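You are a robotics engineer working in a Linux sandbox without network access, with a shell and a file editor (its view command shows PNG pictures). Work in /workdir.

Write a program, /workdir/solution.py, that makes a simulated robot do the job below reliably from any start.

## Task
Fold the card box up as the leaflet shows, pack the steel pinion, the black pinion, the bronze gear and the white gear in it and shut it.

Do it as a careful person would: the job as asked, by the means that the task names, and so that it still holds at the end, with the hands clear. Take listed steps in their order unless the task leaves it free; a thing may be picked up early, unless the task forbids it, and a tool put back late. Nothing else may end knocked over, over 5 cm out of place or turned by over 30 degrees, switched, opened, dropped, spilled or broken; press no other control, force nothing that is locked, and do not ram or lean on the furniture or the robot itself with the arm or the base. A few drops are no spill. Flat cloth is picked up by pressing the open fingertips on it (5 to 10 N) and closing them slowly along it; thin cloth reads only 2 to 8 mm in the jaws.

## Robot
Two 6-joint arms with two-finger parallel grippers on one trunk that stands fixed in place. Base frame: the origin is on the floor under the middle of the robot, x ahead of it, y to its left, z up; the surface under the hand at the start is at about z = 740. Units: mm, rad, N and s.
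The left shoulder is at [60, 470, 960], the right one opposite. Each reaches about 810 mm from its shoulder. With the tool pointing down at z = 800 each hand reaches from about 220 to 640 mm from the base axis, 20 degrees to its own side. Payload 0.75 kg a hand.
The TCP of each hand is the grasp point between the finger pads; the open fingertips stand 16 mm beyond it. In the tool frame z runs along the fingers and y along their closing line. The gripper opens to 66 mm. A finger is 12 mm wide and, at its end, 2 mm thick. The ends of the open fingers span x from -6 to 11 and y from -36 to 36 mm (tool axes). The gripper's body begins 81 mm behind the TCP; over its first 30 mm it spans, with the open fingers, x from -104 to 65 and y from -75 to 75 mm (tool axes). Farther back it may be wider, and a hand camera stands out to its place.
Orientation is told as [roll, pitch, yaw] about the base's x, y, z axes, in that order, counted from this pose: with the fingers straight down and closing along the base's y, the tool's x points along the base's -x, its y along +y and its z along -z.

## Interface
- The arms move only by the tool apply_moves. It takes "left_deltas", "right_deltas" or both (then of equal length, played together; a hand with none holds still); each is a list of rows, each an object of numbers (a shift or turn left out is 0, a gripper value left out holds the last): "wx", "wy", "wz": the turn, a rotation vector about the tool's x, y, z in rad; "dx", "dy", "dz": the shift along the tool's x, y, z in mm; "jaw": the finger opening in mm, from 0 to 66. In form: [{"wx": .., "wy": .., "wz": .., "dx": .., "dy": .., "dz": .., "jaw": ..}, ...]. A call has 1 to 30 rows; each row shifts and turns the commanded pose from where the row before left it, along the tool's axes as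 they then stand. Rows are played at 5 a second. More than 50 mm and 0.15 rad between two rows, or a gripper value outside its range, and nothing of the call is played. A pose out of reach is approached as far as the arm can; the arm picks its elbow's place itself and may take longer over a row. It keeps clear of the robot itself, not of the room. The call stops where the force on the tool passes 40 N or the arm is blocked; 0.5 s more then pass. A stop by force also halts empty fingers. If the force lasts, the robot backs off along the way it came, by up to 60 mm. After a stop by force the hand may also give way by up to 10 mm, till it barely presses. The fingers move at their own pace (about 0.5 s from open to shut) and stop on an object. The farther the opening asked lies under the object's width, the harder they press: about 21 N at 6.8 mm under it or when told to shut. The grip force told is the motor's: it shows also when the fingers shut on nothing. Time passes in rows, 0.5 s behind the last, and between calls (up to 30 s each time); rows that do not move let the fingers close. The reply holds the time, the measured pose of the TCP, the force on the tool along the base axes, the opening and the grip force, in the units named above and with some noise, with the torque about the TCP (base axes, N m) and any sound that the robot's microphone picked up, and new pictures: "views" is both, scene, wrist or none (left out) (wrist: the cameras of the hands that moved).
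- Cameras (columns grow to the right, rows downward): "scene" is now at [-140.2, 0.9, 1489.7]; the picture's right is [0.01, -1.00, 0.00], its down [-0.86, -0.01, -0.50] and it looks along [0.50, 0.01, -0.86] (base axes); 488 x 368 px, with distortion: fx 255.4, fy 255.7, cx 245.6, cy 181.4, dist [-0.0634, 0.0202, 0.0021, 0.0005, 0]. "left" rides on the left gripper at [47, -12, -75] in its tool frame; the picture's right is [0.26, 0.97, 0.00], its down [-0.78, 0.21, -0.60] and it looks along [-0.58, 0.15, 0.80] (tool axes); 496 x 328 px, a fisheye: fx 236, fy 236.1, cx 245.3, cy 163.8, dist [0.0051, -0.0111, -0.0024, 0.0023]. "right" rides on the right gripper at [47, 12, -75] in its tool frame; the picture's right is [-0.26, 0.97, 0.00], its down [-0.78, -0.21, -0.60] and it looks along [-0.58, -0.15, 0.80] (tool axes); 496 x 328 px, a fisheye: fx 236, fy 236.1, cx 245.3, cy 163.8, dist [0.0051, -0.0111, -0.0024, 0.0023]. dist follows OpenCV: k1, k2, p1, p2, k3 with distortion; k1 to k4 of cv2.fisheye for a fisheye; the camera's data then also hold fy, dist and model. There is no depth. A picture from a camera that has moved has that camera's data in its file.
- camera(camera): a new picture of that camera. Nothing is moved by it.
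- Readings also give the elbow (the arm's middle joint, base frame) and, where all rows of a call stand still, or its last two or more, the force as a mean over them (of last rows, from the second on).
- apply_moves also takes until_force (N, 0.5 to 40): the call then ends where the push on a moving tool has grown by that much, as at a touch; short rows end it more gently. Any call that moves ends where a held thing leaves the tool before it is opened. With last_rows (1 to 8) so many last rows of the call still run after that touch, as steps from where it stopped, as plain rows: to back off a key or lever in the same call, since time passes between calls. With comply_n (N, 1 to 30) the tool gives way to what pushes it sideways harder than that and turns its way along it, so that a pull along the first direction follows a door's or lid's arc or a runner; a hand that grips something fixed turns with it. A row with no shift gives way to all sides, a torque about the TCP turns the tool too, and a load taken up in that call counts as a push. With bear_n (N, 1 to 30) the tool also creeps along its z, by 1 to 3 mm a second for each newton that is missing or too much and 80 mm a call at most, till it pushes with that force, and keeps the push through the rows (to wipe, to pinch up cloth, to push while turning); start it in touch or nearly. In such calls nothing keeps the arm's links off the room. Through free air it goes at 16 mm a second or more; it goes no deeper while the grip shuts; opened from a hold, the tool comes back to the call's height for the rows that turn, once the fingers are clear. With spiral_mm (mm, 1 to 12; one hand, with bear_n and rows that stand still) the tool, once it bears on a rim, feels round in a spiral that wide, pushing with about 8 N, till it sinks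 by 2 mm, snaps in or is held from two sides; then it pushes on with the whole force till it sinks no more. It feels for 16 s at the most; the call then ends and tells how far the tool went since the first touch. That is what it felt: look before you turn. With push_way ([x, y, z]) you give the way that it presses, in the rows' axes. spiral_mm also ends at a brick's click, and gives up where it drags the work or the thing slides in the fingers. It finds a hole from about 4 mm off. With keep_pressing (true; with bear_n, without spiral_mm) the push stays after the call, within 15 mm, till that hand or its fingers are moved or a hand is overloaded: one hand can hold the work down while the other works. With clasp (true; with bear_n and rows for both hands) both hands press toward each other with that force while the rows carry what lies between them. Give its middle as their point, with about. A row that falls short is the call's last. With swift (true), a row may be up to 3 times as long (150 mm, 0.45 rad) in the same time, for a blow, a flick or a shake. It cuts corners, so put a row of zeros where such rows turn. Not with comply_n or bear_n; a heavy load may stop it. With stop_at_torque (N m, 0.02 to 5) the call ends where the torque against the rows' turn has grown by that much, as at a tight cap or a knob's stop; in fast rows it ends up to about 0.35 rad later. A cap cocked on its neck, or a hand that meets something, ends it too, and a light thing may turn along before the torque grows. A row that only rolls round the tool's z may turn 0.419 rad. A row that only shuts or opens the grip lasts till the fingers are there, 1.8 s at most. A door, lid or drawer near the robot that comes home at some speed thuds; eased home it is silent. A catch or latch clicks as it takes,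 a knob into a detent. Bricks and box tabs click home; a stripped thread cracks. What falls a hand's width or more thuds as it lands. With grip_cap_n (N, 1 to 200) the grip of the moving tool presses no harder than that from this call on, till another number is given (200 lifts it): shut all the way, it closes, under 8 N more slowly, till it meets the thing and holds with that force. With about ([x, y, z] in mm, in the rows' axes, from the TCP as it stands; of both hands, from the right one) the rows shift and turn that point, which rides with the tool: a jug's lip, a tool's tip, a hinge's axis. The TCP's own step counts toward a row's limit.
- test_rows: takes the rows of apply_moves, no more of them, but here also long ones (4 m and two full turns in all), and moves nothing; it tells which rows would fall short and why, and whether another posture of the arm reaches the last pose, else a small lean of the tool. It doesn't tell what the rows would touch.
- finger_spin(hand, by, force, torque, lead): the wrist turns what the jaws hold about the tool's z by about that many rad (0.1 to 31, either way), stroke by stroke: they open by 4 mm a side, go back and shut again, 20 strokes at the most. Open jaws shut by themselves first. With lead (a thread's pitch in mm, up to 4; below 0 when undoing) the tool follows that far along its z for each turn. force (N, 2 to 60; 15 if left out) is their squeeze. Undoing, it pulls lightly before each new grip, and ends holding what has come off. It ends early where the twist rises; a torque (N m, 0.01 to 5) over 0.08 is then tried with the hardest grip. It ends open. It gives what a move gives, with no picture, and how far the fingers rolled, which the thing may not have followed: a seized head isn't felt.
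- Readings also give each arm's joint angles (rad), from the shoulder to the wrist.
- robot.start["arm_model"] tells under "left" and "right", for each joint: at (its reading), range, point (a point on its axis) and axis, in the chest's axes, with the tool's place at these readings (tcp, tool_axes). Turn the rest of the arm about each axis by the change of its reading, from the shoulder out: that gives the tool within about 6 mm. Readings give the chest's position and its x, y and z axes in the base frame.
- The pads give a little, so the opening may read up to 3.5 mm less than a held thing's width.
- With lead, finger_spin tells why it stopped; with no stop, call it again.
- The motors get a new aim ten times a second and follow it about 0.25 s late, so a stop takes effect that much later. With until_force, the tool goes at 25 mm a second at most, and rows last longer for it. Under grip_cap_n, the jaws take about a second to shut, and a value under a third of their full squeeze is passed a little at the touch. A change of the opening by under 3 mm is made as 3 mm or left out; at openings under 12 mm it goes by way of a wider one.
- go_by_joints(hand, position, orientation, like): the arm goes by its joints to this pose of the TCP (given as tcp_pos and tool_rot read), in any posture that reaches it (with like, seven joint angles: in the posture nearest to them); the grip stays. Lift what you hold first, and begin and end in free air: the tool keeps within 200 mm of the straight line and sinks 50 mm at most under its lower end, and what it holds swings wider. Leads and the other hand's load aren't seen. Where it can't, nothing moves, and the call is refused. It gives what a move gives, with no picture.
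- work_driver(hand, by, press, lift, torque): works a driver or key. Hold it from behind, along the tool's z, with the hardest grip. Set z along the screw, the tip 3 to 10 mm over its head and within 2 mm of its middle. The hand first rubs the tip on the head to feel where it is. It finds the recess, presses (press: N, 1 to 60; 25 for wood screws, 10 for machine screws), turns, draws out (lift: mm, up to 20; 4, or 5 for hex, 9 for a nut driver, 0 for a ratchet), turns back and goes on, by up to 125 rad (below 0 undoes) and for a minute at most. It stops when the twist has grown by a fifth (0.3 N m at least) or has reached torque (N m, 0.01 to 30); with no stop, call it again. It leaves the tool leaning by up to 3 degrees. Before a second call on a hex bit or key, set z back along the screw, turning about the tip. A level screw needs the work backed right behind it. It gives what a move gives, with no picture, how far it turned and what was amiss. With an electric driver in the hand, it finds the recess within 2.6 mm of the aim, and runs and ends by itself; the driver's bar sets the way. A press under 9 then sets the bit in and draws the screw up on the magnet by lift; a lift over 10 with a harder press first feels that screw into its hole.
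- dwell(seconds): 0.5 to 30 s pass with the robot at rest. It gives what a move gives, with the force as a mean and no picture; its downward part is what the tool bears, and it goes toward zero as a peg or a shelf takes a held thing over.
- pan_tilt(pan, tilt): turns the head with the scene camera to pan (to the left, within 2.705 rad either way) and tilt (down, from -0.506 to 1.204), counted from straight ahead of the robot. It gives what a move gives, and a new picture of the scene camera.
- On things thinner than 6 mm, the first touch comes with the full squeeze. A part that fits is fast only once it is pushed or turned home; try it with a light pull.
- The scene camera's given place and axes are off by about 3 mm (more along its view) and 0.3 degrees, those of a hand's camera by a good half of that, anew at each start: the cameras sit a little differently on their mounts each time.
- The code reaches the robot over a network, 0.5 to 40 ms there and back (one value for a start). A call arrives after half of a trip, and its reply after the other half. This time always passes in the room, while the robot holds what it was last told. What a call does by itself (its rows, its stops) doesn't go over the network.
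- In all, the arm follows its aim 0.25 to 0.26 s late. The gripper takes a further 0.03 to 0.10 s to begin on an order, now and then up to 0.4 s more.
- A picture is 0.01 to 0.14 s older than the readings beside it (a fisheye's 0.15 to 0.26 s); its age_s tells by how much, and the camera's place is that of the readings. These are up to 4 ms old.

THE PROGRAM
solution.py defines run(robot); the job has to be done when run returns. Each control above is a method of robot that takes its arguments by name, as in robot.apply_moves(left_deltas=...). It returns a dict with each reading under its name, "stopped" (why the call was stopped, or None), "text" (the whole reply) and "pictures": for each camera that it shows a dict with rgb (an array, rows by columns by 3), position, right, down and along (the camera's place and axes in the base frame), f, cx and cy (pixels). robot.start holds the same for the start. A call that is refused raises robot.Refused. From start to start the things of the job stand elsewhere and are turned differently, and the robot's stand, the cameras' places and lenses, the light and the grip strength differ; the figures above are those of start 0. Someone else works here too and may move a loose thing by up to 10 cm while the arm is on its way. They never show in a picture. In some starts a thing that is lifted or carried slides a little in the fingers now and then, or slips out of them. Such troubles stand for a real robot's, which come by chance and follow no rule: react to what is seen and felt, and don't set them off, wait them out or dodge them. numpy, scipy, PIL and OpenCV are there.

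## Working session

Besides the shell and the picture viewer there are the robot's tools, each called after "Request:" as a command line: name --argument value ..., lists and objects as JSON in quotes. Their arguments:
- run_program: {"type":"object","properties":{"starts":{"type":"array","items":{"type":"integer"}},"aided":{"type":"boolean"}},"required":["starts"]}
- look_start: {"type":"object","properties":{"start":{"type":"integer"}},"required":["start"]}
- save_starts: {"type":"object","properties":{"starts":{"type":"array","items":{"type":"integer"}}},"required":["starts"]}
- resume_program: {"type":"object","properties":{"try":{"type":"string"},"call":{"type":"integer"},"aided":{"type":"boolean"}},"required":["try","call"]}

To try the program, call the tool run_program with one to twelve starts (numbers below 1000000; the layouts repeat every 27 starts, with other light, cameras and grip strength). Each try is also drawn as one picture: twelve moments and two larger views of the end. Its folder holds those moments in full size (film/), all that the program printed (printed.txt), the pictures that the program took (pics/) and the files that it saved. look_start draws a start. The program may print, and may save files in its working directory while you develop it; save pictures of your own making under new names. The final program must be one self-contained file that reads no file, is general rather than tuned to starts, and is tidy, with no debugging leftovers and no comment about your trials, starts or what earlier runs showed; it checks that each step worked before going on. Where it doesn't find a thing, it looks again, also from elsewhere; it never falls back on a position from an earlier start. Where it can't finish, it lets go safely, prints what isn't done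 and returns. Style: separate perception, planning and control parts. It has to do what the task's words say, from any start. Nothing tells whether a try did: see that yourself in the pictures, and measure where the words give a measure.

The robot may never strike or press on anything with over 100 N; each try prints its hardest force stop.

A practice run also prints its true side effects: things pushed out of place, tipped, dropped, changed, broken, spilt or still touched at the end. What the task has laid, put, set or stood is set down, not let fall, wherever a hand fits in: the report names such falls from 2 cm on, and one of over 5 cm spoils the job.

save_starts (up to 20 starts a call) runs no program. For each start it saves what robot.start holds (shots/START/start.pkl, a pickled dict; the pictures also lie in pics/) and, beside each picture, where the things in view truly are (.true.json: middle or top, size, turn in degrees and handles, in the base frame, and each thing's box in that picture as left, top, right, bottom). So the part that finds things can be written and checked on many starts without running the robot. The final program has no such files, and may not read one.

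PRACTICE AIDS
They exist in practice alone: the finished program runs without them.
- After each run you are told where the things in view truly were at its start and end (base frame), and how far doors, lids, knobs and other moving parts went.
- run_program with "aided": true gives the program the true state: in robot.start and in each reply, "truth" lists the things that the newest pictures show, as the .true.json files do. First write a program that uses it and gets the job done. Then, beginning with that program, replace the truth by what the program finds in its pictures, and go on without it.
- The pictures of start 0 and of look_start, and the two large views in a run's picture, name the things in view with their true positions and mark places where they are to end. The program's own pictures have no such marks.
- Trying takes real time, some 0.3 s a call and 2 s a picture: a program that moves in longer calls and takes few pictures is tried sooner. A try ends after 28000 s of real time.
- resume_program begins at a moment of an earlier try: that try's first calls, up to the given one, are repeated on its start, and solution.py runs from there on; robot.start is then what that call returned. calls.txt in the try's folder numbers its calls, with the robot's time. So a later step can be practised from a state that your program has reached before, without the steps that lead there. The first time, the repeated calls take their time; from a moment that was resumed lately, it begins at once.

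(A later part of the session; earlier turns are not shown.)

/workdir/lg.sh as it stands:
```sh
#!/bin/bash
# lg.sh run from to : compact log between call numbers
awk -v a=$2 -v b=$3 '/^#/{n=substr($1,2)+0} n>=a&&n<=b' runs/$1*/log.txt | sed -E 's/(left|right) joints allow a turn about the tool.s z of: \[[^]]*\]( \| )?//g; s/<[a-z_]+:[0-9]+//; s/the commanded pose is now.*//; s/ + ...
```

Request:
run_program --starts '[0,5,11,20]' --aided true

```text
start 0: the program ran to its end; ended at 995 s after 485 calls; force stops 1, the hardest at 40 N; side effects: bronze gear was let fall 5 cm into its place; picture: runs/058_start0/film.png
truly, at the start (base frame, mm): card box middle [381.0, 28.0, 741.0], turned 0.0 degrees; steel pinion middle [606.0, 103.0, 749.0], turned -39.0 degrees; card box inside top [381.0, 29.0, 743.0], turned 0.0 degrees; black pinion middle [591.0, 231.0, 749.0], turned 88.0 degrees; bronze gear middle [583.0, 299.0, 749.0], turned -73.0 degrees; white gear middle [583.0, -101.0, 749.0], turned 9.0 degrees; card box front wall middle [380.0, -81.0, 741.0], turned to -0.0 degrees (shut 90.0, open 0.0); card box wall top middle [380.0, -110.0, 741.0], turned to -0.0 degrees (shut 90.0, open 0.0); card box inner wall middle [380.0, -140.0, 741.0], turned to -0.0 degrees (shut 90.0, open 0.0); card box left front ear middle [272.0, -79.0, 741.0], turned to -0.0 degrees (shut 90.0, open 0.0); card box left side middle [273.0, 29.0, 741.0], turned to -0.0 degrees (shut 90.0, open 0.0); card box right front ear middle [488.0, -81.0, 741.0], turned to -0.0 degrees (shut 90.0, open 0.0); card box lid middle [383.0, 239.0, 741.0], turned to 0.0 degrees (shut 90.0, open 0.0); card box back wall middle [382.0, 136.0, 741.0], turned to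 -0.0 degrees (shut 90.0, open 0.0); card box right side middle [489.0, 27.0, 741.0], turned to -0.0 degrees (shut 90.0, open 0.0); card box left lid wing middle [285.0, 243.0, 741.0], turned to 0.0 degrees (shut 90.0, open 0.0)
truly, at the end (base frame, mm): card box middle [360.0, 12.0, 741.0], turned -1.0 degrees; steel pinion middle [392.0, 46.0, 752.0], turned -40.0 degrees; card box inside top [360.0, 13.0, 743.0], turned -1.0 degrees; black pinion middle [328.0, 49.0, 752.0], turned 83.0 degrees; bronze gear middle [331.0, -12.0, 752.0], turned -72.0 degrees; white gear middle [396.0, -14.0, 752.0], turned 10.0 degrees; card box lid flap middle [366.0, 255.0, 888.0], turned to 58.9 degrees (shut 90.0, open 0.0); card box left lid wing middle [286.0, 189.0, 837.0], turned to 85.6 degrees (shut 90.0, open 0.0); card box lid middle [365.0, 197.0, 819.0], turned to 2.7 degrees (shut 90.0, open 0.0); card box right lid wing middle [443.0, 185.0, 837.0], turned to 86.0 degrees (shut 90.0, open 0.0); card box back wall middle [363.0, 115.0, 757.0], turned to 35.2 degrees (shut 90.0, open 0.0)
truly, parts that move: card box front wall turns from 90 (shut) to 0 (open) degrees: -0 at the start, -0.1 to 90.5 on the way, 89.5 at the end; card box wall top turns from 90 (shut) to 0 (open) degrees: -0 at the start, -0.2 to 96.9 on the way, 92.9 at the end; card box inner wall turns from 90 (shut) to 0 (open) degrees: -0 at the start, -0 to 109.2 on the way, 86.4 at the end; card box left front ear turns from 90 (shut) to 0 (open) degrees: -0 at the start, -34.3 to 148 on the way, 89.6 at the end; card box left side turns from 90 (shut) to 0 (open) degrees: -0 at the start, -0 to 148.3 on the way, 89.8 at the end; card box right front ear turns from 90 (shut) to 0 (open)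 degrees: -0 at the start, -74.4 to 149.8 on the way, 89.6 at the end; card box lid turns from 90 (shut) to 0 (open) degrees: 0 at the start, -2.6 to 19.5 on the way, 2.7 at the end; card box back wall turns from 90 (shut) to 0 (open) degrees: -0 at the start, -0.4 to 40.8 on the way, 35.2 at the end
setting the gears aside: no gear is in the fingers
rolling the inner wall over: the move was stopped: stopped in row 2 (right hand): the force on the tool passed its limit at 40 N (the readings are from after the stop); the commanded pose is now the measured one
packing the gears: the move was stopped: stopped in row 27 (left hand): the held thing left the tool; the commanded pose is now the measured one
packing the gears: no gear is in sight
packing the gears: no gear is in sight
packing the gears: no gear is in sight
packing the gears: no gear is in sight
stopped at packing the gears
calls 485 pics 65 t 994 real 763 {'the gears aside': 5, 'the gears': 9}

start 5: the program ran to its end; ended at 649 s after 310 calls; force stops 1, the hardest at 42 N; side effects: none; picture: runs/058_start5/film.png
truly, at the start (base frame, mm): card box middle [311.0, -100.0, 741.0], turned -23.0 degrees; steel pinion middle [533.0, 129.0, 749.0], turned 155.0 degrees; card box inside top [312.0, -99.0, 743.0], turned -23.0 degrees; black pinion middle [576.0, -1.0, 749.0], turned -48.0 degrees; bronze gear middle [578.0, -96.0, 749.0], turned 164.0 degrees; white gear middle [574.0, -184.0, 749.0], turned -124.0 degrees; card box right front ear middle [368.0, -242.0, 741.0], turned to -0.0 degrees (shut 90.0, open 0.0); card box left lid wing middle [306.0, 135.0, 741.0], turned to 0.0 degrees (shut 90.0, open 0.0); card box lid middle [394.0, 94.0, 741.0], turned to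 0.0 degrees (shut 90.0, open 0.0); card box right side middle [411.0, -143.0, 741.0], turned to -0.0 degrees (shut 90.0, open 0.0); card box front wall middle [269.0, -200.0, 741.0], turned to -0.0 degrees (shut 90.0, open 0.0); card box wall top middle [257.0, -227.0, 741.0], turned to -0.0 degrees (shut 90.0, open 0.0); card box left back ear middle [254.0, 41.0, 741.0], turned to 0.0 degrees (shut 90.0, open 0.0); card box back wall middle [354.0, -1.0, 741.0], turned to -0.0 degrees (shut 90.0, open 0.0); card box inner wall middle [245.0, -255.0, 741.0], turned to -0.0 degrees (shut 90.0, open 0.0); card box lid flap middle [433.0, 184.0, 741.0], turned to 0.0 degrees (shut 90.0, open 0.0)
truly, at the end (base frame, mm): card box middle [413.0, -22.0, 742.0], turned -29.0 degrees; steel pinion middle [552.0, 487.0, 749.0], turned 158.0 degrees; card box inside top [414.0, -21.0, 743.0], turned -29.0 degrees; black pinion middle [546.0, 426.0, 749.0], turned -48.0 degrees; bronze gear middle [532.0, -428.0, 749.0], turned 164.0 degrees; white gear middle [550.0, -491.0, 749.0], turned -124.0 degrees; card box left lid wing middle [432.0, 213.0, 742.0], turned to 0.2 degrees (shut 90.0, open 0.0); card box inner wall middle [331.0, -168.0, 742.0], turned to 0.3 degrees (shut 90.0, open 0.0); card box lid flap middle [564.0, 248.0, 742.0], turned to 0.3 degrees (shut 90.0, open 0.0); card box wall top middle [346.0, -143.0, 742.0], turned to -0.2 degrees (shut 90.0, open 0.0); card box right front ear middle [418.0, -132.0, 770.0], turned to 59.6 degrees (shut 90.0, open 0.0); card box left back ear middle [387.0, 115.0, 768.0], turned to -11.1 degrees (shut 90.0, open 0.0)
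truly, parts that move: card box right front ear turns from 90 (shut) to 0 (open) degrees: -0 at the start, -74.6 to 117.8 on the way, 59.6 at the end; card box left lid wing turns from 90 (shut) to 0 (open) degrees: 0 at the start, 0 to 0.2 on the way, 0.2 at the end; card box lid turns from 90 (shut) to 0 (open) degrees: 0 at the start, -0.2 to 0.1 on the way, 0.1 at the end; card box right side turns from 90 (shut) to 0 (open) degrees: -0 at the start, -0 to 159.8 on the way, 85.4 at the end; card box front wall turns from 90 (shut) to 0 (open) degrees: -0 at the start, -0.2 to 0.9 on the way, 0.3 at the end; card box wall top turns from 90 (shut) to 0 (open) degrees: -0 at the start, -0.2 to 0.4 on the way, -0.2 at the end; card box left back ear turns from 90 (shut) to 0 (open) degrees: 0 at the start, -26.2 to 0 on the way, -11.1 at the end; card box back wall turns from 90 (shut) to 0 (open) degrees: -0 at the start, -0.1 to 1.8 on the way, -0.1 at the end
setting the gears aside: the gear is no longer there
folding the front ears in: the move was stopped: stopped in row 2 (right hand): the force on the tool passed its limit at 42 N (the readings are from after the stop); the commanded pose is now the measured one
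folding the front ears in: the blank does not slide into place
stopped at folding the front ears in
calls 310 pics 51 t 649 real 478 {'the gears aside': 5, 'the front ears in': 4}

start 11: the program ran to its end; ended at 898 s after 427 calls; force stops 1, the hardest at 40 N; side effects: none; picture: runs/058_start11/film.png
truly, at the start (base frame, mm): card box middle [342.0, -103.0, 741.0], turned 9.0 degrees; steel pinion middle [508.0, 215.0, 749.0], turned -77.0 degrees; card box inside top [342.0, -101.0, 743.0], turned 9.0 degrees; black pinion middle [473.0, 148.0, 749.0], turned -107.0 degrees; bronze gear middle [500.0, -1.0, 749.0], turned -25.0 degrees; white gear middle [521.0, -77.0, 749.0], turned 4.0 degrees; card box lid middle [308.0, 105.0, 741.0], turned to 0.0 degrees (shut 90.0, open 0.0); card box lid flap middle [291.0, 202.0, 741.0], turned to 0.0 degrees (shut 90.0, open 0.0); card box right lid wing middle [403.0, 125.0, 741.0], turned to 0.0 degrees (shut 90.0, open 0.0); card box left side middle [235.0, -121.0, 741.0], turned to -0.0 degrees (shut 90.0, open 0.0); card box left lid wing middle [211.0, 93.0, 741.0], turned to 0.0 degrees (shut 90.0, open 0.0); card box back wall middle [324.0, 4.0, 741.0], turned to -0.0 degrees (shut 90.0, open 0.0); card box left back ear middle [218.0, -15.0, 741.0], turned to 0.0 degrees (shut 90.0, open 0.0); card box right back ear middle [431.0, 21.0, 741.0], turned to 0.0 degrees (shut 90.0, open 0.0); card box left front ear middle [253.0, -227.0, 741.0], turned to -0.0 degrees (shut 90.0, open 0.0); card box front wall middle [360.0, -210.0, 741.0], turned to -0.0 degrees (shut 90.0, open 0.0)
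truly, at the end (base frame, mm): card box middle [349.0, 15.0, 741.0], turned 6.0 degrees; steel pinion middle [560.0, 486.0, 749.0], turned -76.0 degrees; card box inside top [349.0, 16.0, 743.0], turned 6.0 degrees; black pinion middle [504.0, 473.0, 749.0], turned -106.0 degrees; bronze gear middle [548.0, 428.0, 749.0], turned -26.0 degrees; white gear middle [560.0, -495.0, 749.0], turned 0.0 degrees; card box lid flap middle [320.0, 278.0, 876.0], turned to -16.5 degrees (shut 90.0, open 0.0); card box lid middle [329.0, 197.0, 821.0], turned to -1.1 degrees (shut 90.0, open 0.0); card box right lid wing middle [425.0, 207.0, 828.0], turned to 17.6 degrees (shut 90.0, open 0.0); card box left lid wing middle [252.0, 179.0, 840.0], turned to 86.0 degrees (shut 90.0, open 0.0); card box back wall middle [338.0, 117.0, 758.0], turned to 38.7 degrees (shut 90.0, open 0.0)
truly, parts that move: card box lid turns from 90 (shut) to 0 (open) degrees: 0 at the start, -2.6 to 19.4 on the way, -1.1 at the end; card box lid flap turns from 90 (shut) to 0 (open) degrees: 0 at the start, -34 to 2.4 on the way, -16.5 at the end; card box right lid wing turns from 90 (shut) to 0 (open) degrees: 0 at the start, 0 to 38.6 on the way, 17.6 at the end; card box left side turns from 90 (shut) to 0 (open) degrees: -0 at the start, -0 to 147.3 on the way, 89.8 at the end; card box left lid wing turns from 90 (shut) to 0 (open) degrees: 0 at the start, -0.2 to 148.5 on the way, 86 at the end; card box back wall turns from 90 (shut) to 0 (open) degrees: -0 at the start, -0.1 to 39.3 on the way, 38.7 at the end; card box left back ear turns from 90 (shut) to 0 (open) degrees: 0 at the start, -29.8 to 147.6 on the way, 86.7 at the end; card box right back ear turns from 90 (shut) to 0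 (open) degrees: 0 at the start, -72 to 148.3 on the way, 87.1 at the end
rolling the inner wall over: the move was stopped: stopped in row 2 (right hand): the force on the tool passed its limit at 40 N (the readings are from after the stop); the commanded pose is now the measured one
folding the far wing: the left arm cannot reach [407. 223. 872.]
folding the far wing: the left arm cannot reach [392. 226. 873.]
folding the far wing: the left arm cannot reach [380. 227. 873.]
stopped at folding the far wing
calls 427 pics 53 t 898 real 694 {'the gears aside': 4, 'the far wing': 4}

start 20: the program ran to its end; ended at 742 s after 370 calls; force stops 1, the hardest at 40 N; side effects: none; picture: runs/058_start20/film.png
truly, at the start (base frame, mm): card box middle [339.0, -81.0, 741.0], turned 1.0 degrees; steel pinion middle [497.0, 198.0, 749.0], turned 14.0 degrees; card box inside top [339.0, -79.0, 743.0], turned 1.0 degrees; black pinion middle [498.0, 93.0, 749.0], turned -64.0 degrees; bronze gear middle [505.0, -22.0, 749.0], turned -8.0 degrees; white gear middle [534.0, -116.0, 749.0], turned -58.0 degrees; card box lid flap middle [334.0, 229.0, 741.0], turned to 0.0 degrees (shut 90.0, open 0.0); card box lid middle [336.0, 131.0, 741.0], turned to 0.0 degrees (shut 90.0, open 0.0); card box right lid wing middle [433.0, 136.0, 741.0], turned to 0.0 degrees (shut 90.0, open 0.0); card box left lid wing middle [238.0, 132.0, 741.0], turned to 0.0 degrees (shut 90.0, open 0.0); card box front wall middle [341.0, -189.0, 741.0], turned to -0.0 degrees (shut 90.0, open 0.0); card box back wall middle [337.0, 28.0, 741.0], turned to -0.0 degrees (shut 90.0, open 0.0); card box wall top middle [341.0, -219.0, 741.0], turned to -0.0 degrees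 (shut 90.0, open 0.0); card box right back ear middle [445.0, 29.0, 741.0], turned to 0.0 degrees (shut 90.0, open 0.0); card box left side middle [231.0, -82.0, 741.0], turned to -0.0 degrees (shut 90.0, open 0.0); card box right side middle [447.0, -79.0, 741.0], turned to -0.0 degrees (shut 90.0, open 0.0)
truly, at the end (base frame, mm): card box middle [371.0, -12.0, 742.0], turned -3.0 degrees; steel pinion middle [560.0, 489.0, 749.0], turned 13.0 degrees; card box inside top [371.0, -11.0, 743.0], turned -3.0 degrees; black pinion middle [552.0, 432.0, 749.0], turned -63.0 degrees; bronze gear middle [493.0, -471.0, 749.0], turned -8.0 degrees; white gear middle [559.0, -489.0, 749.0], turned -58.0 degrees; card box lid flap middle [389.0, 297.0, 742.0], turned to 0.1 degrees (shut 90.0, open 0.0); card box left lid wing middle [287.0, 208.0, 742.0], turned to 0.2 degrees (shut 90.0, open 0.0); card box lid middle [384.0, 199.0, 741.0], turned to 0.0 degrees (shut 90.0, open 0.0); card box wall top middle [364.0, -135.0, 779.0], turned to 28.9 degrees (shut 90.0, open 0.0); card box right lid wing middle [481.0, 196.0, 742.0], turned to 0.2 degrees (shut 90.0, open 0.0); card box inner wall middle [365.0, -118.0, 801.0], turned to 65.8 degrees (shut 90.0, open 0.0); card box front wall middle [365.0, -114.0, 759.0], turned to 40.4 degrees (shut 90.0, open 0.0)
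truly, parts that move: card box lid flap turns from 90 (shut) to 0 (open) degrees: 0 at the start, 0 to 0.1 on the way, 0.1 at the end; card box lid turns from 90 (shut) to 0 (open) degrees: 0 at the start, -0.3 to 0.1 on the way, 0 at the end; card box right lid wing turns from 90 (shut) to 0 (open) degrees: 0 at the start, 0 to 0.2 on the way, 0.2 at the end; card box left lid wing turns from 90 (shut) to 0 (open) degrees: 0 at the start, 0 to 0.3 on the way, 0.2 at the end; card box front wall turns from 90 (shut) to 0 (open) degrees: -0 at the start, -0.1 to 90.6 on the way, 40.4 at the end; card box back wall turns from 90 (shut) to 0 (open) degrees: -0 at the start, -0.1 to 0.3 on the way, -0 at the end; card box wall top turns from 90 (shut) to 0 (open) degrees: -0 at the start, -0.2 to 58.5 on the way, 28.9 at the end; card box right back ear turns from 90 (shut) to 0 (open) degrees: 0 at the start, -72.5 to 148.1 on the way, 86.5 at the end
rolling the inner wall over: the move was stopped: stopped in row 2 (right hand): the force on the tool passed its limit at 40 N (the readings are from after the stop); the commanded pose is now the measured one
stopped at pressing the tabs home
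calls 370 pics 48 t 742 real 572 {'the gears aside': 4, 'the tabs home': 4}
```

```bash
cd /workdir && ./lg.sh 058_start0 305 490 | cut -c1-170
```

```text
#305 pry:1226  R(-7,-158,34) e(1,-1,-3) F(-1,-15,-3) j66 Rim=13 In=14
#306 pry:1226  R(-7,-157,35) e(1,-2,-3) F(-2,-16,-3) j66
#307 pry:1226  R(-7,-156,37) e(1,-2,-3) F(-3,-16,-1) j66 Rim=15 In=16
#308 pry:1226  R(-7,-155,38) e(1,-3,-4) F(-3,-16,-2) j66
#309 pry:1226  R(-7,-152,42) e(1,-1,-2) F(-2,-15,-1) j66 In=24
#310 pry:1226  R(-8,-147,44) e(-1,2,-3) F(2,-8,-1) j66 In=32
#311 pry:1232 dwell L(-4,19,5) e(-1,1,-1) F(5,4,23) j0 R(-9,-142,46) e(-2,7,-0) F(1,-5,-1) j66 In=39
#312 pry:1236  L(-4,19,5) e(-1,2,-1) F(0,-2,16) j0 R(-8,-160,43) e(1,-1,-3) F(10,8,-4) j66 Rim=1 In=19
#313 set_down:1202  R(-9,-170,28) e(0,-1,0) F(2,1,5) j66 box(375,37,1,0)
#314 set_down:1203  R(-11,-173,13) e(-1,-3,-5) F(2,2,4) j66
#315 raise_front:1319  R(-2,-184,19) e(-1,-1,-1) F(2,1,3) j40
#316 raise_front:1320  R(-2,-140,49) e(-1,-4,-4) F(-1,-3,-8) j40 Fr=15 Rim=8 In=29
#317 raise_front:1321  R(1,-39,95) e(2,-5,-1) F(-12,-16,0) j40 Fr=90 Rim=12 In=35 fF=90 nF=90
#318 raise_front:1322 dwell L(-4,19,5) e(0,1,0) F(0,-1,18) j0 R(1,-37,95) e(2,-4,-1) F(-8,-11,2) j40
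#319 raise_front:1323  R(-4,-108,136) e(-3,-2,-1) F(0,-1,-5) j40 Fr=50 Rim=1 In=19 fF=88 nF=87
#320 let_go:1080  R(-4,-108,137) e(-3,-2,0) F(-1,-1,-6) j40
#321 let_go:1082  R(-81,-553,173) e(-2,1,3) F(10,-1,-0) j66
#322 let_go:1080  L(-4,18,7) e(0,-1,2) F(3,-3,-4) j0
#323 let_go:1082  L(-72,486,171) e(-1,0,1) F(10,1,0) j66
   LOOK (374,34,1.0) err(-0.8,0.5,0.6) Fr=49 Rim=8[+7?] In=13[-6] fS=85 fW=-1 fB=86 fF=87 nS=86 nW=1 nB=87 nF=87
== 324 t657 rolling the inner wall over
#325 hold:1067  L(-4,22,15) e(-3,2,-1) F(-1,1,4) j0
#326 hold:1069  L(-4,23,5) e(-3,3,-2) F(0,1,9) j0
#327 hold:1070  L(-4,23,5) e(0,0,-1) F(5,-5,25) j0
#328 roll_front:1335  R(1,-188,44) e(0,-2,0) F(-8,-6,4) j66
#329 roll_front:1336  R(-1,-82,8) e(-1,-4,-3) F(-3,-5,9) j66 Fr=89 Rim=97 In=54 fS=90 nS=90 nF=90
#330 roll_front:1346  L(-4,23,5) e(-1,1,-1) F(4,-10,22) j0 R(3,-91,10) e(3,-5,-0) F(-12,-5,1) j66 In=64
#331 roll_front:1346  L(-4,23,5) e(-1,1,-0) F(7,-19,21) j0 R(4,-97,15) e(4,-6,3) F(-12,2,1) j66 Rim=83 In=83
#332 roll_front:1346  L(-4,24,5) e(0,2,-1) F(1,-14,23) j0 R(6,-106,17) e(5,-12,3) F(-14,2,3) j66 Rim=69 In=109 fF=90
#333 roll_front:1346  L(-5,24,6) e(-1,1,0) F(0,-1,3) j0 R(6,-107,17) e(5,-8,2) F(-4,-3,-1) j66 Rim=75 In=105 stopped in row 2 (right hand): the force on the tool passed i
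!!  the move was stopped: stopped in row 2 (right hand): the force on the tool passed its limit at 40 N (the readings are from after the stop);
#334 let_go:1080  L(-5,24,6) e(0,0,0) F(0,-2,1) j0
#335 let_go:1082  L(-70,487,172) e(0,0,2) F(10,2,1) j66 In=102
#336 let_go:1080  R(6,-106,17) e(0,0,0) F(-2,-3,-1) j66
#337 let_go:1082  R(-74,-548,174) e(1,2,4) F(9,0,-2) j66 box(374,34,1,0)
   LOOK (372,28,0.5) err(-0.4,-2.7,0.2) Fr=90 Rim=69[-8?] In=95[-7?] Fl=2 fS=89 fB=86 fF=85[-4?] nS=85[-5?] nW=1 nB=87 nF=85[-4?]
== 338 t690 pressing the tabs home
#339 seat_tabs:1354  R(2,-78,75) e(2,3,9) F(-1,-3,3) j20 Rim=77
#340 seat_tabs:1354  R(-1,-80,66) e(-1,1,-0) F(-3,-3,3) j20
#341 seat_tabs:1355  R(-1,-80,60) e(-1,1,-0) F(0,0,6) j20 Rim=80 In=99
#342 seat_tabs:1357  R(-1,-80,59) e(0,0,-0) F(3,5,14) j19  heard: click, click
#343 seat_tabs:1357  R(-1,-80,58) e(0,0,-1) F(-5,-7,15) j20 Rim=91 In=88
#344 seat_tabs:1357  R(-1,-80,58) e(0,0,-2) F(-8,-9,18) j20 Rim=95 In=84
#345 seat_tabs:1357  R(-1,-80,58) e(0,0,-2) F(-4,-4,23) j19
#346 let_go:1080  R(0,-78,63) e(1,2,3) F(9,12,-4) j20
#347 let_go:1082  R(-76,-550,175) e(0,0,5) F(0,0,-6) j66
   LOOK (372,28,0.5) err(-0.4,-3.2,0.1) Fr=90 Rim=84[-10?] In=96[+12?] Fl=2 fS=89 fB=86 fF=85[-5?] nS=85[-5?] nW=2 nB=87 nF=86[-4?]
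== 348 t709 raising the back wall
#349 raise_back:1365  R(3,-73,43) e(2,5,13) F(2,2,4) j40
#350 raise_back:1365  R(-1,-79,29) e(-1,-1,-1) F(3,3,3) j40
#351 raise_back:1366  R(-1,-79,28) e(-1,-2,-2) F(-6,-6,4) j9 In=86
#352 raise_back:1378  R(0,-79,29) e(0,-1,-1) F(12,14,-5) j9 box(363,17,0,0)
#353 raise_back:1379  L(-2,321,33) e(0,-2,4) F(2,1,5) j66
#354 raise_back:1379  L(0,323,30) e(2,-1,1) F(-8,0,5) j66
#355 raise_back:1379  L(-2,324,28) e(1,0,-1) F(-5,-1,3) j66
#356 raise_back:1380  R(0,-83,32) e(1,-1,1) F(11,12,-5) j9 box(364,15,0,10) Lid=-3
#357 raise_back:1381  L(-4,280,28) e(-1,0,-1) F(-8,2,4) j66
#358 raise_back:1382  R(0,-78,28) e(0,-2,-2) F(-8,-12,7) j9 box(364,16,0,0) Lid=5
#359 raise_back:1384  L(0,12,221) e(1,2,8) F(-10,12,-3) j28 Fr=90 Lid=19 Fl=2
#360 raise_back:1385 dwell R(0,-79,28) e(1,-1,-2) F(-4,-6,9) j9
#361 raise_back:1386  L(-5,176,205) e(-2,0,7) F(12,-6,-1) j51 Lid=8
#362 raise_back:1387  L(-4,178,276) e(-1,2,8) F(0,-2,-6) j51
#363 let_go:1080  L(-3,178,278) e(0,2,9) F(0,0,-6) j51
#364 let_go:1082  L(-68,506,169) e(0,0,-1) F(0,1,5) j66 Bk=39
#365 let_go:1080  R(1,-75,38) e(2,3,8) F(6,7,-5) j23 Rim=93
#366 let_go:1082  R(-56,-531,174) e(0,3,4) F(7,-1,-3) j66 Lid=6
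   LOOK (362,10,-1.1) err(-0.4,-4.3,-0.4) Fr=91 Rim=85[-8?] In=97[+11?] Bk=35[-4] Lid=10[+3] Fl=-8[-10] fS=88 fW=-1 fB=86 fF=87[-3?] nS=85[-5?] nB=87 nF=86[-3?]
== 367 t753 folding the near wing
#368 hold:1067  R(0,12,27) e(-1,1,11) F(-2,-2,4) j0
#369 hold:1069  R(-2,9,10) e(-3,-1,3) F(2,3,4) j0
#370 hold:1070  R(-4,6,7) e(-2,-3,-3) F(6,8,16) j0
#371 fold_wing:1394  L(-109,201,121) e(1,-2,4) F(-6,5,2) j50
#372 fold_wing:1394  L(-109,205,116) e(1,2,-1) F(-2,-1,3) j50
#373 twist:1278  L(-109,206,116) e(0,2,-2) F(-1,2,3) j2
#374 twist:1282  L(-56,189,134) e(-2,0,4) F(-14,6,1) j2 Fl=-19 nW=141
#375 twist:1282  L(-54,192,132) e(-1,1,3) F(-14,5,1) j2 Lid=4 Fl=-31 nW=147
#376 twist:1283 dwell L(-54,192,132) e(0,0,3) F(-10,4,2) j2 R(-4,6,7) e(-2,-4,-3) F(5,6,17) j0 Lid=2
#377 twist:1284  L(-81,179,144) e(3,0,4) F(13,-6,-5) j2 Fl=-16 nW=86
#378 twist:1286  L(-82,178,146) e(2,-1,6) F(8,-5,-2) j26
#379 fold_wing:1396  L(-84,249,217) e(1,-1,5) F(0,-2,-7) j26 Bk=41
#380 let_go:1080  L(-83,249,218) e(1,0,7) F(2,-2,-6) j26
#381 let_go:1082  L(-80,502,170) e(0,-3,-0) F(0,-1,6) j66
#382 let_go:1080  R(-1,14,19) e(1,3,10) F(0,0,-6) j0
#383 let_go:1082  R(-36,-533,175) e(0,1,5) F(10,-1,1) j66 box(363,15,-2,0)
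#385 inspect:1038  L(-63,29,195) e(2,-1,7) F(-8,11,-2) j66
#386 inspect:1038 pic left
#387 inspect:1039  L(-84,502,171) e(0,-3,1) F(10,2,0) j66
   LOOK (361,10,-1.7) err(-0.2,-2.1,1.0) Fr=90 Rim=85[-8] In=97[+10] Bk=39 Lid=5 Fl=-14 fS=89 fB=85 fF=84[-5?] nS=89 nW=85 nB=87 nF=85[-5]
== 387 t805 folding the far wing
#388 hold:1067  R(0,10,23) e(0,3,7) F(-5,-7,5) j0
#389 hold:1069  R(-2,9,10) e(-2,1,3) F(1,2,4) j0
#390 hold:1070  R(-3,7,7) e(-1,-2,-3) F(9,12,15) j0
#391 fold_wing:1394  L(109,204,121) e(1,-1,5) F(-11,2,2) j50
#392 fold_wing:1394  L(110,204,117) e(2,-1,1) F(-11,3,2) j50
#393 twist:1278  L(111,204,117) e(2,-1,1) F(-11,2,2) j2
#394 twist:1282  L(49,189,132) e(-2,-2,3) F(8,-5,-5) j2 Lid=4 Fl=-23 fW=142
#395 twist:1282  L(47,191,131) e(-1,-2,3) F(8,-7,-6) j2 Lid=2 Fl=-31 fW=146
#396 twist:1283 dwell L(46,192,130) e(-2,-1,3) F(6,-7,-7) j2 R(-3,7,7) e(-3,-3,-3) F(4,6,16) j0 Lid=-0
#397 twist:1284  L(78,182,142) e(-1,0,2) F(-11,4,-2) j2 fW=86
#398 twist:1286  L(79,181,143) e(0,0,4) F(-9,4,0) j26
#399 fold_wing:1396  L(79,254,214) e(0,0,5) F(0,-1,-7) j26
#400 let_go:1080  L(79,254,215) e(0,0,6) F(0,-1,-6) j26
#401 let_go:1082  L(-75,505,170) e(1,-2,0) F(0,0,5) j66 box(361,14,-1,0)
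#402 let_go:1080  R(2,14,19) e(2,4,9) F(0,0,-6) j0
#403 let_go:1082  R(-43,-532,174) e(2,1,4) F(8,-1,0) j66 Fl=-16
   LOOK (359,7,-1.8) err(-1.1,-4.3,-0.1) Fr=91 Rim=93 In=86 Bk=38 Lid=2 Fl=-14 fS=88 fW=85 fB=87 fF=86[-3?] nS=90 nW=86 nB=87 nF=88
== 404 t849 folding the flap
#405 hold:1067  R(1,13,26) e(1,2,10) F(0,-1,4) j0
#406 hold:1069  R(-1,10,9) e(-1,0,2) F(-1,-1,3) j0
#407 hold:1070  R(-1,9,7) e(-1,-1,-2) F(9,12,16) j0
#408 fold_flap:1403  L(-1,259,151) e(1,-1,5) F(2,0,4) j49
#409 fold_flap:1403  L(0,259,146) e(1,-1,-0) F(2,1,4) j49
#410 twist:1278  L(0,259,145) e(-1,-1,-2) F(-2,0,4) j2
#411 twist:1282  L(2,247,119) e(1,-2,4) F(-6,9,2) j2 Lid=4 Fl=99
#412 twist:1282  L(1,248,114) e(1,-2,3) F(-6,8,2) j2 box(361,12,-1,0) Fl=104
#413 twist:1283 dwell L(2,247,115) e(2,-3,4) F(-4,6,3) j2 R(-1,10,7) e(-1,-3,-2) F(3,4,18) j0
#414 twist:1284  L(0,243,150) e(1,-4,4) F(9,-12,-4) j2 Fl=59
#415 twist:1286  L(1,245,151) e(1,-1,5) F(8,-9,-1) j26
#416 fold_flap:1405  L(0,302,243) e(1,0,3) F(-10,2,-2) j29 Bk=35
#417 let_go:1080  L(0,303,243) e(1,0,3) F(-9,0,-3) j29
#418 let_go:1082  L(-76,507,170) e(1,-2,-0) F(0,1,5) j66
#419 let_go:1080  R(3,17,18) e(3,5,9) F(-1,-1,-5) j0
#420 let_go:1082  R(-41,-529,176) e(2,2,6) F(11,0,1) j66
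   LOOK (357,4,-2.0) err(-0.7,-5.6,-0.3) Fr=92 Rim=93 In=86 Bk=33 Lid=5 Fl=53[-6] fS=88 fW=86 fB=86 fF=87 nS=90 nW=86 nB=87 nF=88
== 421 t892 packing the gears
#422 pick:1121  L(147,423,80) e(2,-2,5) F(-12,0,1) j66
#423 pick:1121 pic left
#424 pick:1126  L(149,421,22) e(3,-4,4) F(3,1,4) j56
#425 pick:1126  L(145,424,17) e(-1,-1,-0) F(1,0,4) j56
#426 pick:1127  L(145,426,16) e(-1,2,-1) F(-3,0,2) j32
#427 pick:1128  L(144,425,11) e(-2,0,-1) F(2,0,8) j32
#428 pick:1129  L(144,425,12) e(0,0,0) F(11,0,-4) j23
#429 carry:1142  L(36,30,26) e(3,-1,5) F(1,-2,3) j23 st(396,42,764,1)
#430 carry:1142  L(32,32,22) e(-1,1,0) F(-4,6,3) j23 st(392,45,759,0)
#431 carry:1144  L(31,33,15) e(-2,2,-1) F(-1,0,6) j23 st(391,45,752,0)
#432 carry:1145  L(32,32,16) e(0,-1,1) F(2,-4,-6) j35
#433 carry:1146  L(32,33,87) e(-1,1,2) F(-1,1,-6) j35
#434 let_go:1080  L(33,32,89) e(0,1,4) F(0,1,-6) j35
#435 let_go:1082  L(-72,508,172) e(1,-1,2) F(1,0,5) j66
   LOOK (357,4,-2.2) err(-0.6,-5.1,-0.5) Fr=92 Rim=93 In=86 Bk=33 Lid=3 Fl=56[-3] fS=88 fW=86 fB=86 fF=87 nS=90 nW=86 nB=87 nF=88
== 436 t917 packing the gears
#437 pick:1121  R(218,-474,82) e(3,3,7) F(-13,1,2) j66
#438 pick:1121 pic right
#439 pick:1126  R(222,-471,24) e(3,4,7) F(3,0,3) j56
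#440 pick:1126  R(219,-475,17) e(0,0,-1) F(-3,0,2) j56
#441 pick:1127  R(218,-475,15) e(-2,0,-3) F(-6,1,3) j31
#442 pick:1128  R(218,-475,13) e(-1,0,1) F(-4,0,12) j31
#443 pick:1129  R(219,-475,13) e(0,0,0) F(-1,0,-0) j23
#444 carry:1142  R(36,-16,33) e(3,5,12) F(3,2,4) j23 wh(395,-6,770,1)
#445 carry:1142  R(34,-21,22) e(1,0,0) F(-1,0,2) j23 wh(393,-11,758,0)
#446 carry:1144  R(34,-23,16) e(0,-1,1) F(-5,-4,10) j23 wh(392,-12,752,0)
#447 carry:1145  R(37,-21,17) e(3,2,1) F(4,7,-6) j35 wh(396,-14,752,0)
#448 carry:1146  R(35,-21,85) e(2,0,-0) F(-1,-1,-6) j35
#449 let_go:1080  R(35,-21,86) e(2,0,1) F(-1,-1,-6) j35
#450 let_go:1082  R(-41,-530,174) e(1,0,4) F(4,0,-5) j66
   LOOK (358,4,-2.1) err(-0.5,-5.2,-0.4) Fr=92 Rim=93 In=86 Bk=34 Lid=3 Fl=56[-3] fS=88 fW=86 fB=86 fF=87 nS=90 nW=86 nB=87 nF=88
== 451 t942 packing the gears
#452 pick:1121  L(121,472,79) e(3,-1,4) F(-11,-1,2) j66
#453 pick:1121 pic left
#454 pick:1126  L(121,471,21) e(2,-3,4) F(3,0,4) j56
#455 pick:1126  L(118,475,16) e(0,0,-1) F(-4,1,3) j56
#456 pick:1127  L(118,475,16) e(0,0,-2) F(1,1,4) j31
#457 pick:1128  L(118,474,11) e(-1,-1,-1) F(-1,2,9) j31
#458 pick:1129  L(118,474,12) e(0,0,1) F(-5,0,-5) j23 bl(487,486,750,0)
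#459 carry:1142  L(-27,29,58) e(4,-2,7) F(1,-2,3) j23 bl(331,45,795,1)
#460 carry:1142  L(-27,29,28) e(4,-2,6) F(1,-3,3) j23 bl(331,45,766,1)
#461 carry:1142  L(-32,33,19) e(-1,2,-2) F(-1,2,2) j23 bl(327,50,757,0)
#462 carry:1142  L(-30,28,24) e(1,-3,2) F(-5,5,-3) j23 bl(329,44,761,1)
#463 carry:1142  L(-32,34,17) e(-2,3,-4) F(8,-12,-6) j23 bl(326,50,755,0)
#464 carry:1142  L(-30,31,23) e(1,0,1) F(0,0,-8) j23 bl(329,47,760,0)
#465 carry:1144  L(-30,33,15) e(1,2,-1) F(-1,3,5) j23 bl(328,49,753,0)
#466 carry:1145  L(-28,30,19) e(2,-3,4) F(-2,2,-6) j35
#467 carry:1146  L(-29,29,90) e(2,-2,4) F(0,1,-6) j35
#468 let_go:1080  L(-29,29,91) e(2,-2,6) F(0,0,-7) j35
#469 let_go:1082  L(-72,508,170) e(1,-1,-0) F(1,-1,4) j66
   LOOK (358,4,-2.1) err(-0.4,-5.1,-0.4) Fr=92 Rim=93 In=86 Bk=34 Lid=3 Fl=56[-3] fS=88 fW=86 fB=86 fF=87 nS=90 nW=86 nB=87 nF=88
== 470 t972 packing the gears
#471 pick:1121  L(190,476,79) e(2,-2,4) F(-13,-2,1) j66
#472 pick:1121 pic left
#473 pick:1126  L(193,475,22) e(4,-3,4) F(3,1,5) j56
#474 pick:1126  L(190,478,17) e(1,0,-0) F(3,0,4) j56
#475 pick:1127  L(189,478,16) e(0,0,-2) F(3,0,3) j31
#476 pick:1128  L(189,478,11) e(0,0,-1) F(5,1,10) j31
#477 pick:1129  L(189,477,12) e(0,0,1) F(3,0,-0) j23 br(559,488,750,0)
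#478 carry:1142  L(-28,-26,58) e(3,0,7) F(-2,2,-1) j0 br(331,-12,752,0) stopped in row 27 (left hand): the held thing left the tool;
!!  the move was stopped: stopped in row 27 (left hand): the held thing left the tool;
#479 let_go:1080  L(-28,-26,58) e(0,0,-0) F(-2,2,0) j0
#480 let_go:1082  L(-72,507,170) e(0,-3,0) F(1,0,5) j66
   LOOK (358,4,-2.1) err(-0.5,-5.3,-0.4) Fr=92 Rim=93 In=86 Bk=34 Lid=3 Fl=56[-3] fS=88 fW=86 fB=86 fF=87 nS=90 nW=86 nB=87 nF=88
== 481 t994 packing the gears
!!  no gear is in sight
   LOOK (358,4,-2.1) err(-0.5,-5.3,-0.5) Fr=92 Rim=93 In=86 Bk=33 Lid=3 Fl=56[-3] fS=88 fW=86 fB=86 fF=87 nS=90 nW=86 nB=87 nF=88
== 482 t994 packing the gears
!!  no gear is in sight
   LOOK (358,4,-2.1) err(-0.5,-5.2,-0.4) Fr=92 Rim=93 In=86 Bk=34 Lid=3 Fl=56[-3] fS=88 fW=86 fB=86 fF=87 nS=90 nW=86 nB=87 nF=88
== 483 t994 packing the gears
!!  no gear is in sight
   LOOK (358,4,-2.1) err(-0.5,-5.2,-0.5) Fr=92 Rim=93 In=86 Bk=33 Lid=3 Fl=56[-3] fS=88 fW=86 fB=86 fF=87 nS=90 nW=86 nB=87 nF=88
== 484 t994 packing the gears
!!  no gear is in sight
   LOOK (358,4,-2.1) err(-0.5,-5.2,-0.5) Fr=92 Rim=93 In=86 Bk=33 Lid=3 Fl=56[-3] fS=88 fW=86 fB=86 fF=87 nS=90 nW=86 nB=87 nF=88
== 485 t994 packing the gears
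end
== 485 t994 end
```

View /workdir/runs/058_start0/film.png

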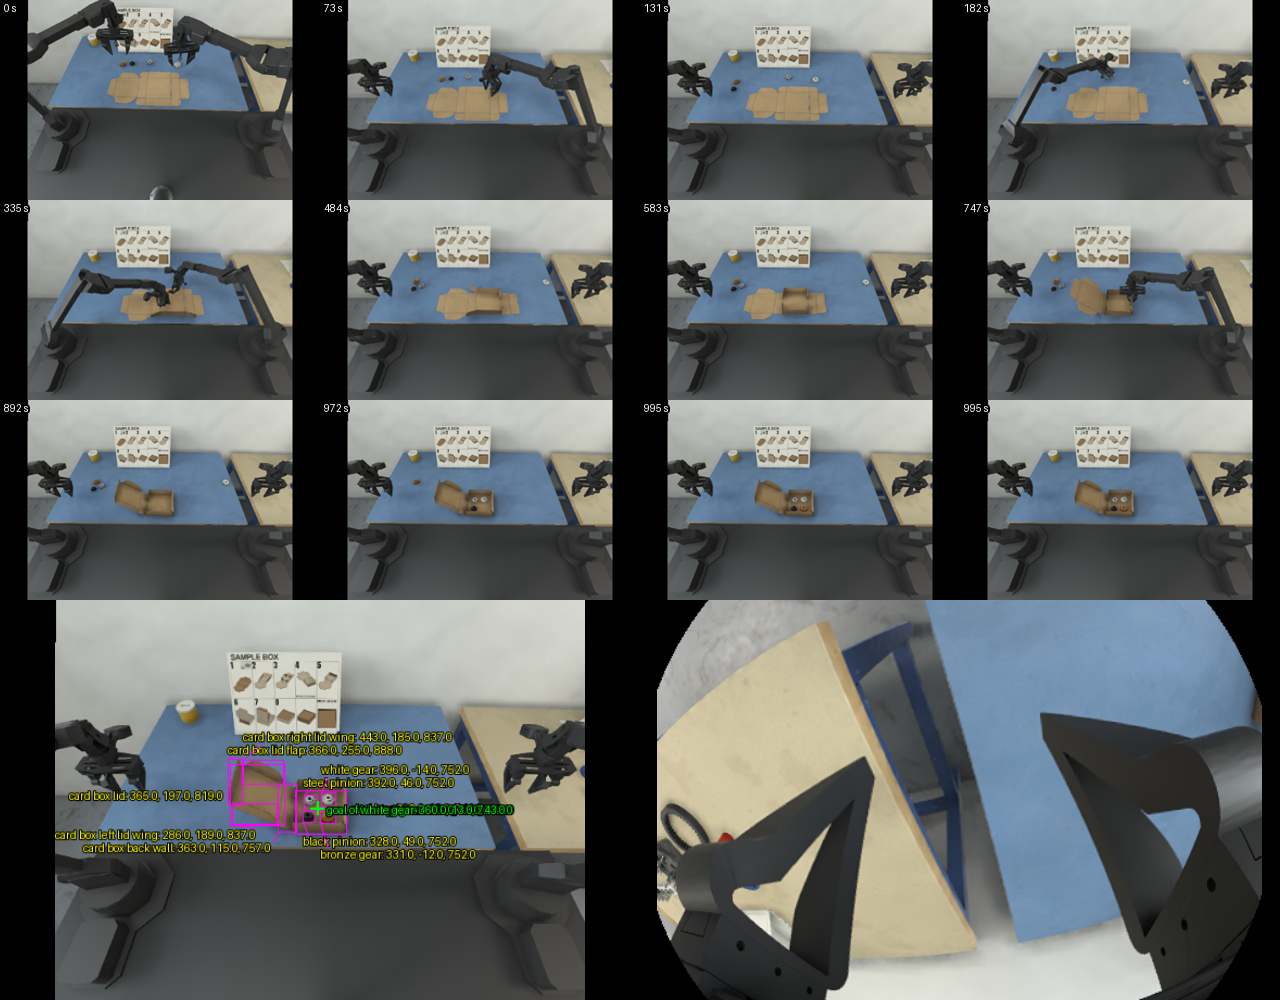

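```bash
cd /workdir && for s in 0 5 11 20; do echo "--- $s"; ./lg.sh 058_start$s 48 135 | grep "pick:1129\|carry:114[24]\|!!" | cut -c1-130; done; grep -n "held thing" runs/*/log.txt runs/*/printed.txt | cut -c1-150 | head -20
```

```text
--- 0
#55 pick:1129  L(200,275,12) e(0,0,1) F(5,-2,-4) j24
#56 carry:1142  L(175,466,16) e(-3,1,-2) F(2,0,3) j24 br(556,493,754,0)
#57 carry:1142  L(178,463,19) e(1,-1,0) F(-12,0,1) j24 br(561,490,757,0)
#58 carry:1144  L(179,463,12) e(1,-1,-1) F(6,2,9) j24 br(560,490,750,0)
#70 pick:1129  L(209,206,13) e(0,1,1) F(1,-2,-4) j23
#71 carry:1142  L(108,463,16) e(-2,0,-3) F(4,0,3) j23 bl(490,491,754,0)
#72 carry:1142  L(109,463,18) e(-1,0,-1) F(-2,0,-9) j23 bl(491,491,756,1)
#73 carry:1144  L(108,462,11) e(-2,-1,-1) F(8,1,9) j23 bl(490,490,750,0)
#84 pick:1129  R(202,-126,8) e(0,0,1) F(-2,-2,-3) j0
!!  no gear is in the fingers
#94 pick:1129  R(217,-190,14) e(1,0,1) F(6,2,-4) j23 wh(593,-167,750,0)
#95 carry:1142  R(191,-500,16) e(-1,-1,-3) F(2,1,3) j23 wh(561,-477,752,0)
#96 carry:1142  R(190,-500,17) e(-2,-1,-2) F(8,-2,-6) j23
#97 carry:1142  R(194,-498,21) e(2,2,2) F(-1,0,-7) j23 wh(565,-475,757,0)
#98 carry:1142  R(190,-500,18) e(-2,-1,-1) F(7,0,1) j23 wh(561,-477,754,0)
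#99 carry:1142  R(193,-500,20) e(1,0,2) F(-12,0,1) j23 wh(564,-477,756,0)
#100 carry:1144  R(193,-499,14) e(1,0,1) F(5,-1,8) j23 wh(564,-476,750,0)
#113 pick:1129  L(225,74,15) e(0,-1,1) F(7,-5,-5) j23 st(604,99,750,0)
#114 carry:1142  L(128,407,17) e(-4,-1,-3) F(2,1,3) j23 st(512,435,753,1)
#115 carry:1142  L(132,409,20) e(1,1,0) F(-1,1,-7) j23 st(518,437,756,0)
#116 carry:1144  L(132,408,13) e(1,0,-1) F(-2,-1,8) j23 st(517,435,749,0)
--- 5
#54 pick:1129  R(275,29,12) e(-1,1,0) F(11,5,-4) j23 wh(573,-182,750,0)
#55 carry:1142  R(381,-264,17) e(-1,0,-2) F(3,0,4) j23 wh(554,-494,754,0)
#56 carry:1142  R(381,-264,19) e(-1,-1,1) F(13,-2,-5) j23 wh(554,-494,757,0)
#57 carry:1144  R(379,-264,12) e(-3,-1,-0) F(4,-1,9) j23 wh(552,-494,750,0)
!!  the gear is no longer there
#75 pick:1129  L(196,315,16) e(1,0,4) F(-9,6,-4) j23 st(610,116,753,0)
#76 carry:1142  L(-5,630,15) e(-2,-4,-5) F(4,1,3) j23 st(551,485,753,0)
#77 carry:1142  L(-3,636,19) e(-1,2,-1) F(-2,0,-9) j23 st(554,490,757,1)
#78 carry:1142  L(-2,634,21) e(1,0,1) F(10,4,-8) j23 st(555,488,759,1)
#79 carry:1144  L(-4,632,12) e(-2,-2,-3) F(-1,-1,2) j23 st(552,487,750,0)
#90 pick:1129  R(248,115,19) e(1,2,5) F(-13,-8,-2) j23 br(580,-95,755,0)
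#91 carry:1142  R(333,-208,14) e(-4,-1,-6) F(0,1,2) j23 br(530,-426,750,1)
#92 carry:1142  R(338,-208,21) e(1,-1,1) F(-2,1,-8) j23 br(534,-428,757,0)
#93 carry:1144  R(337,-209,13) e(-1,-2,-0) F(4,0,6) j23 br(532,-428,750,0)
#104 pick:1129  L(207,195,14) e(-1,0,0) F(8,-8,-4) j23
#105 carry:1142  L(12,575,20) e(-1,0,-1) F(-3,1,4) j23 bl(548,426,757,1)
#106 carry:1144  L(11,574,12) e(-2,-1,-2) F(3,0,8) j23 bl(547,426,749,0)
--- 11
#54 pick:1129  L(216,282,12) e(-1,-1,0) F(-4,2,-3) j23 st(507,213,750,0)
#55 carry:1142  L(310,539,17) e(-4,-2,-2) F(0,0,3) j23 st(556,482,754,1)
#56 carry:1142  L(317,541,19) e(3,-1,1) F(-10,-2,3) j23 st(563,485,756,0)
#57 carry:1142  L(314,542,16) e(0,1,-2) F(14,0,-6) j23 st(560,486,754,0)
#58 carry:1142  L(312,542,16) e(-2,1,-3) F(8,1,-8) j23 st(558,486,753,0)
#59 carry:1142  L(313,541,17) e(-1,0,-1) F(-1,-1,-8) j23 st(559,485,755,0)
#60 carry:1144  L(313,541,12) e(-1,0,-0) F(0,1,6) j23 st(560,485,750,0)
#71 pick:1129  L(170,225,13) e(0,0,1) F(0,-1,-3) j23
#72 carry:1142  L(251,538,16) e(-3,-2,-3) F(-3,-2,4) j23 bl(503,470,753,1)
#73 carry:1142  L(253,540,16) e(-1,0,-3) F(2,-1,-7) j23 bl(504,473,754,0)
#74 carry:1142  L(257,541,19) e(2,1,1) F(3,1,-7) j23 bl(508,474,757,1)
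#75 carry:1142  L(255,537,20) e(0,-2,1) F(10,1,-7) j23 bl(506,470,757,1)
#76 carry:1142  L(255,541,20) e(1,2,1) F(12,0,-6) j23 bl(506,474,757,0)
#77 carry:1144  L(253,541,12) e(-1,1,-1) F(2,-1,9) j23 bl(504,473,750,0)
#88 pick:1129  R(182,-3,12) e(0,0,0) F(-2,-1,-4) j23
#89 carry:1142  R(149,-420,17) e(-3,2,-2) F(-4,1,4) j22 wh(557,-494,755,1)
#90 carry:1142  R(154,-423,19) e(2,-1,0) F(-14,3,3) j22 wh(563,-496,758,2)
#91 carry:1142  R(151,-422,16) e(-1,0,-3) F(13,-2,-7) j22 wh(560,-496,755,1)
#92 carry:1142  R(150,-421,16) e(-2,1,-2) F(7,0,-6) j22
#93 carry:1142  R(152,-421,19) e(0,1,-0) F(2,0,-6) j22 wh(560,-495,757,1)
#94 carry:1144  R(151,-421,12) e(-1,1,-1) F(4,0,3) j22 wh(560,-495,751,1)
#108 pick:1129  L(173,70,15) e(-1,0,-0) F(7,-7,-7) j23
#109 carry:1142  L(285,487,14) e(-7,0,-6) F(-9,0,3) j23 br(543,427,750,1)
#110 carry:1142  L(294,487,20) e(3,-1,1) F(-2,-1,-10) j23 br(552,428,756,1)
#111 carry:1142  L(291,487,19) e(0,-1,-1) F(14,-1,-9) j23 br(549,428,754,1)
#112 carry:1144  L(290,487,14) e(-1,0,-0) F(0,0,8) j23 br(548,428,749,0)
--- 20
#55 pick:1129  L(165,270,12) e(0,-1,1) F(-5,4,-5) j23 st(496,196,751,0)
#56 carry:1142  L(231,560,13) e(-3,-2,-5) F(-7,-2,2) j23 st(557,487,753,1)
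#57 carry:1142  L(233,562,14) e(-1,0,-5) F(6,0,-7) j23 st(559,490,753,0)
#58 carry:1142  L(234,562,19) e(0,0,1) F(3,0,-9) j23 st(560,490,759,0)
#59 carry:1144  L(234,562,13) e(0,0,1) F(-2,-1,2) j23 st(560,489,752,0)
#71 pick:1129  R(195,-38,13) e(0,0,1) F(4,3,-0) j23
#72 carry:1142  R(212,-414,16) e(-5,1,-2) F(-3,1,4) j23 wh(556,-492,754,1)
#73 carry:1142  R(220,-415,20) e(3,0,2) F(-14,1,2) j23 wh(565,-493,758,1)
#74 carry:1142  R(216,-414,16) e(-1,0,-2) F(14,-2,-6) j23 wh(561,-492,754,1)
#75 carry:1142  R(217,-415,19) e(-1,0,0) F(4,-1,-7) j23 wh(561,-492,756,0)
#76 carry:1144  R(216,-414,12) e(-1,1,-0) F(3,-1,7) j23 wh(560,-491,750,0)
#87 pick:1129  L(164,167,13) e(1,-1,2) F(-3,1,-0) j23 bl(499,92,751,0)
#88 carry:1142  L(219,507,13) e(-5,1,-5) F(-3,0,3) j23 bl(548,433,752,1)
#89 carry:1142  L(228,506,19) e(4,0,0) F(0,0,-7) j23 bl(557,433,758,1)
#90 carry:1142  L(223,506,16) e(-1,0,-2) F(12,0,-8) j23 bl(552,433,755,0)
#91 carry:1142  L(225,505,20) e(0,-1,1) F(2,0,-8) j23 bl(553,431,759,0)
#92 carry:1144  L(224,505,13) e(-1,-1,0) F(2,0,3) j23 bl(552,432,752,1)
#106 pick:1129  R(167,57,13) e(0,0,1) F(7,8,-4) j23
#107 carry:1142  R(146,-391,16) e(-4,1,-4) F(-3,1,3) j23 br(490,-471,752,1)
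#108 carry:1142  R(152,-393,21) e(2,-1,1) F(0,1,-8) j23 br(496,-473,758,1)
#109 carry:1142  R(150,-392,20) e(0,0,-0) F(7,0,-5) j23 br(494,-471,756,1)
#110 carry:1144  R(149,-392,13) e(-2,0,-1) F(-3,1,7) j23 br(492,-471,750,0)
runs/055_start0/log.txt:93:#84 pick:1103<park:1128  L(186,272,15) e(0,0,0) F(-2,0,3) j0 br(557,312,750,0) left joints allow a turn about the tool's z 
runs/055_start0/log.txt:94:!!  the move was stopped: stopped in row 4 (left hand): the held thing left the tool; the commanded pose is now the measure
runs/055_start0/log.txt:410:#332 carry:1116<park:1129  L(226,68,36) e(0,0,0) F(1,0,-1) j0 st(594,106,749,0) left joints allow a turn about the tool's 
runs/055_start0/log.txt:411:!!  the move was stopped: stopped in row 3 (left hand): the held thing left the tool; the commanded pose is now the measur
runs/058_start0/log.txt:524:#478 carry:1142<pack_one:1192  L(-28,-26,58) e(3,0,7) F(-2,2,-1) j0 br(331,-12,752,0) stopped in row 27 (left hand): the h
runs/058_start0/log.txt:525:!!  the move was stopped: stopped in row 27 (left hand): the held thing left the tool; the commanded pose is now the measu
runs/042_start0/printed.txt:4:   [call 182] stopped in row 10 (right hand): the held thing left the tool; the commanded pose is now the measured one
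runs/042_start0/printed.txt:7:   [call 183] stopped in row 2 (right hand): the held thing left the tool; the commanded pose is now the measured one
runs/042_start0/printed.txt:9:   [call 184] stopped in row 2 (right hand): the held thing left the tool; the commanded pose is now the measured one
runs/042_start0/printed.txt:12:   [call 186] stopped in row 2 (right hand): the held thing left the tool; the commanded pose is now the measured one
runs/055_start0/printed.txt:3:setting the gears aside: the move was stopped: stopped in row 4 (left hand): the held thing left the tool; the commanded
runs/055_start0/printed.txt:24:setting the gears aside: the move was stopped: stopped in row 3 (left hand): the held thing left the tool; the commande
runs/058_start0/printed.txt:3:packing the gears: the move was stopped: stopped in row 27 (left hand): the held thing left the tool; the commanded pose
```

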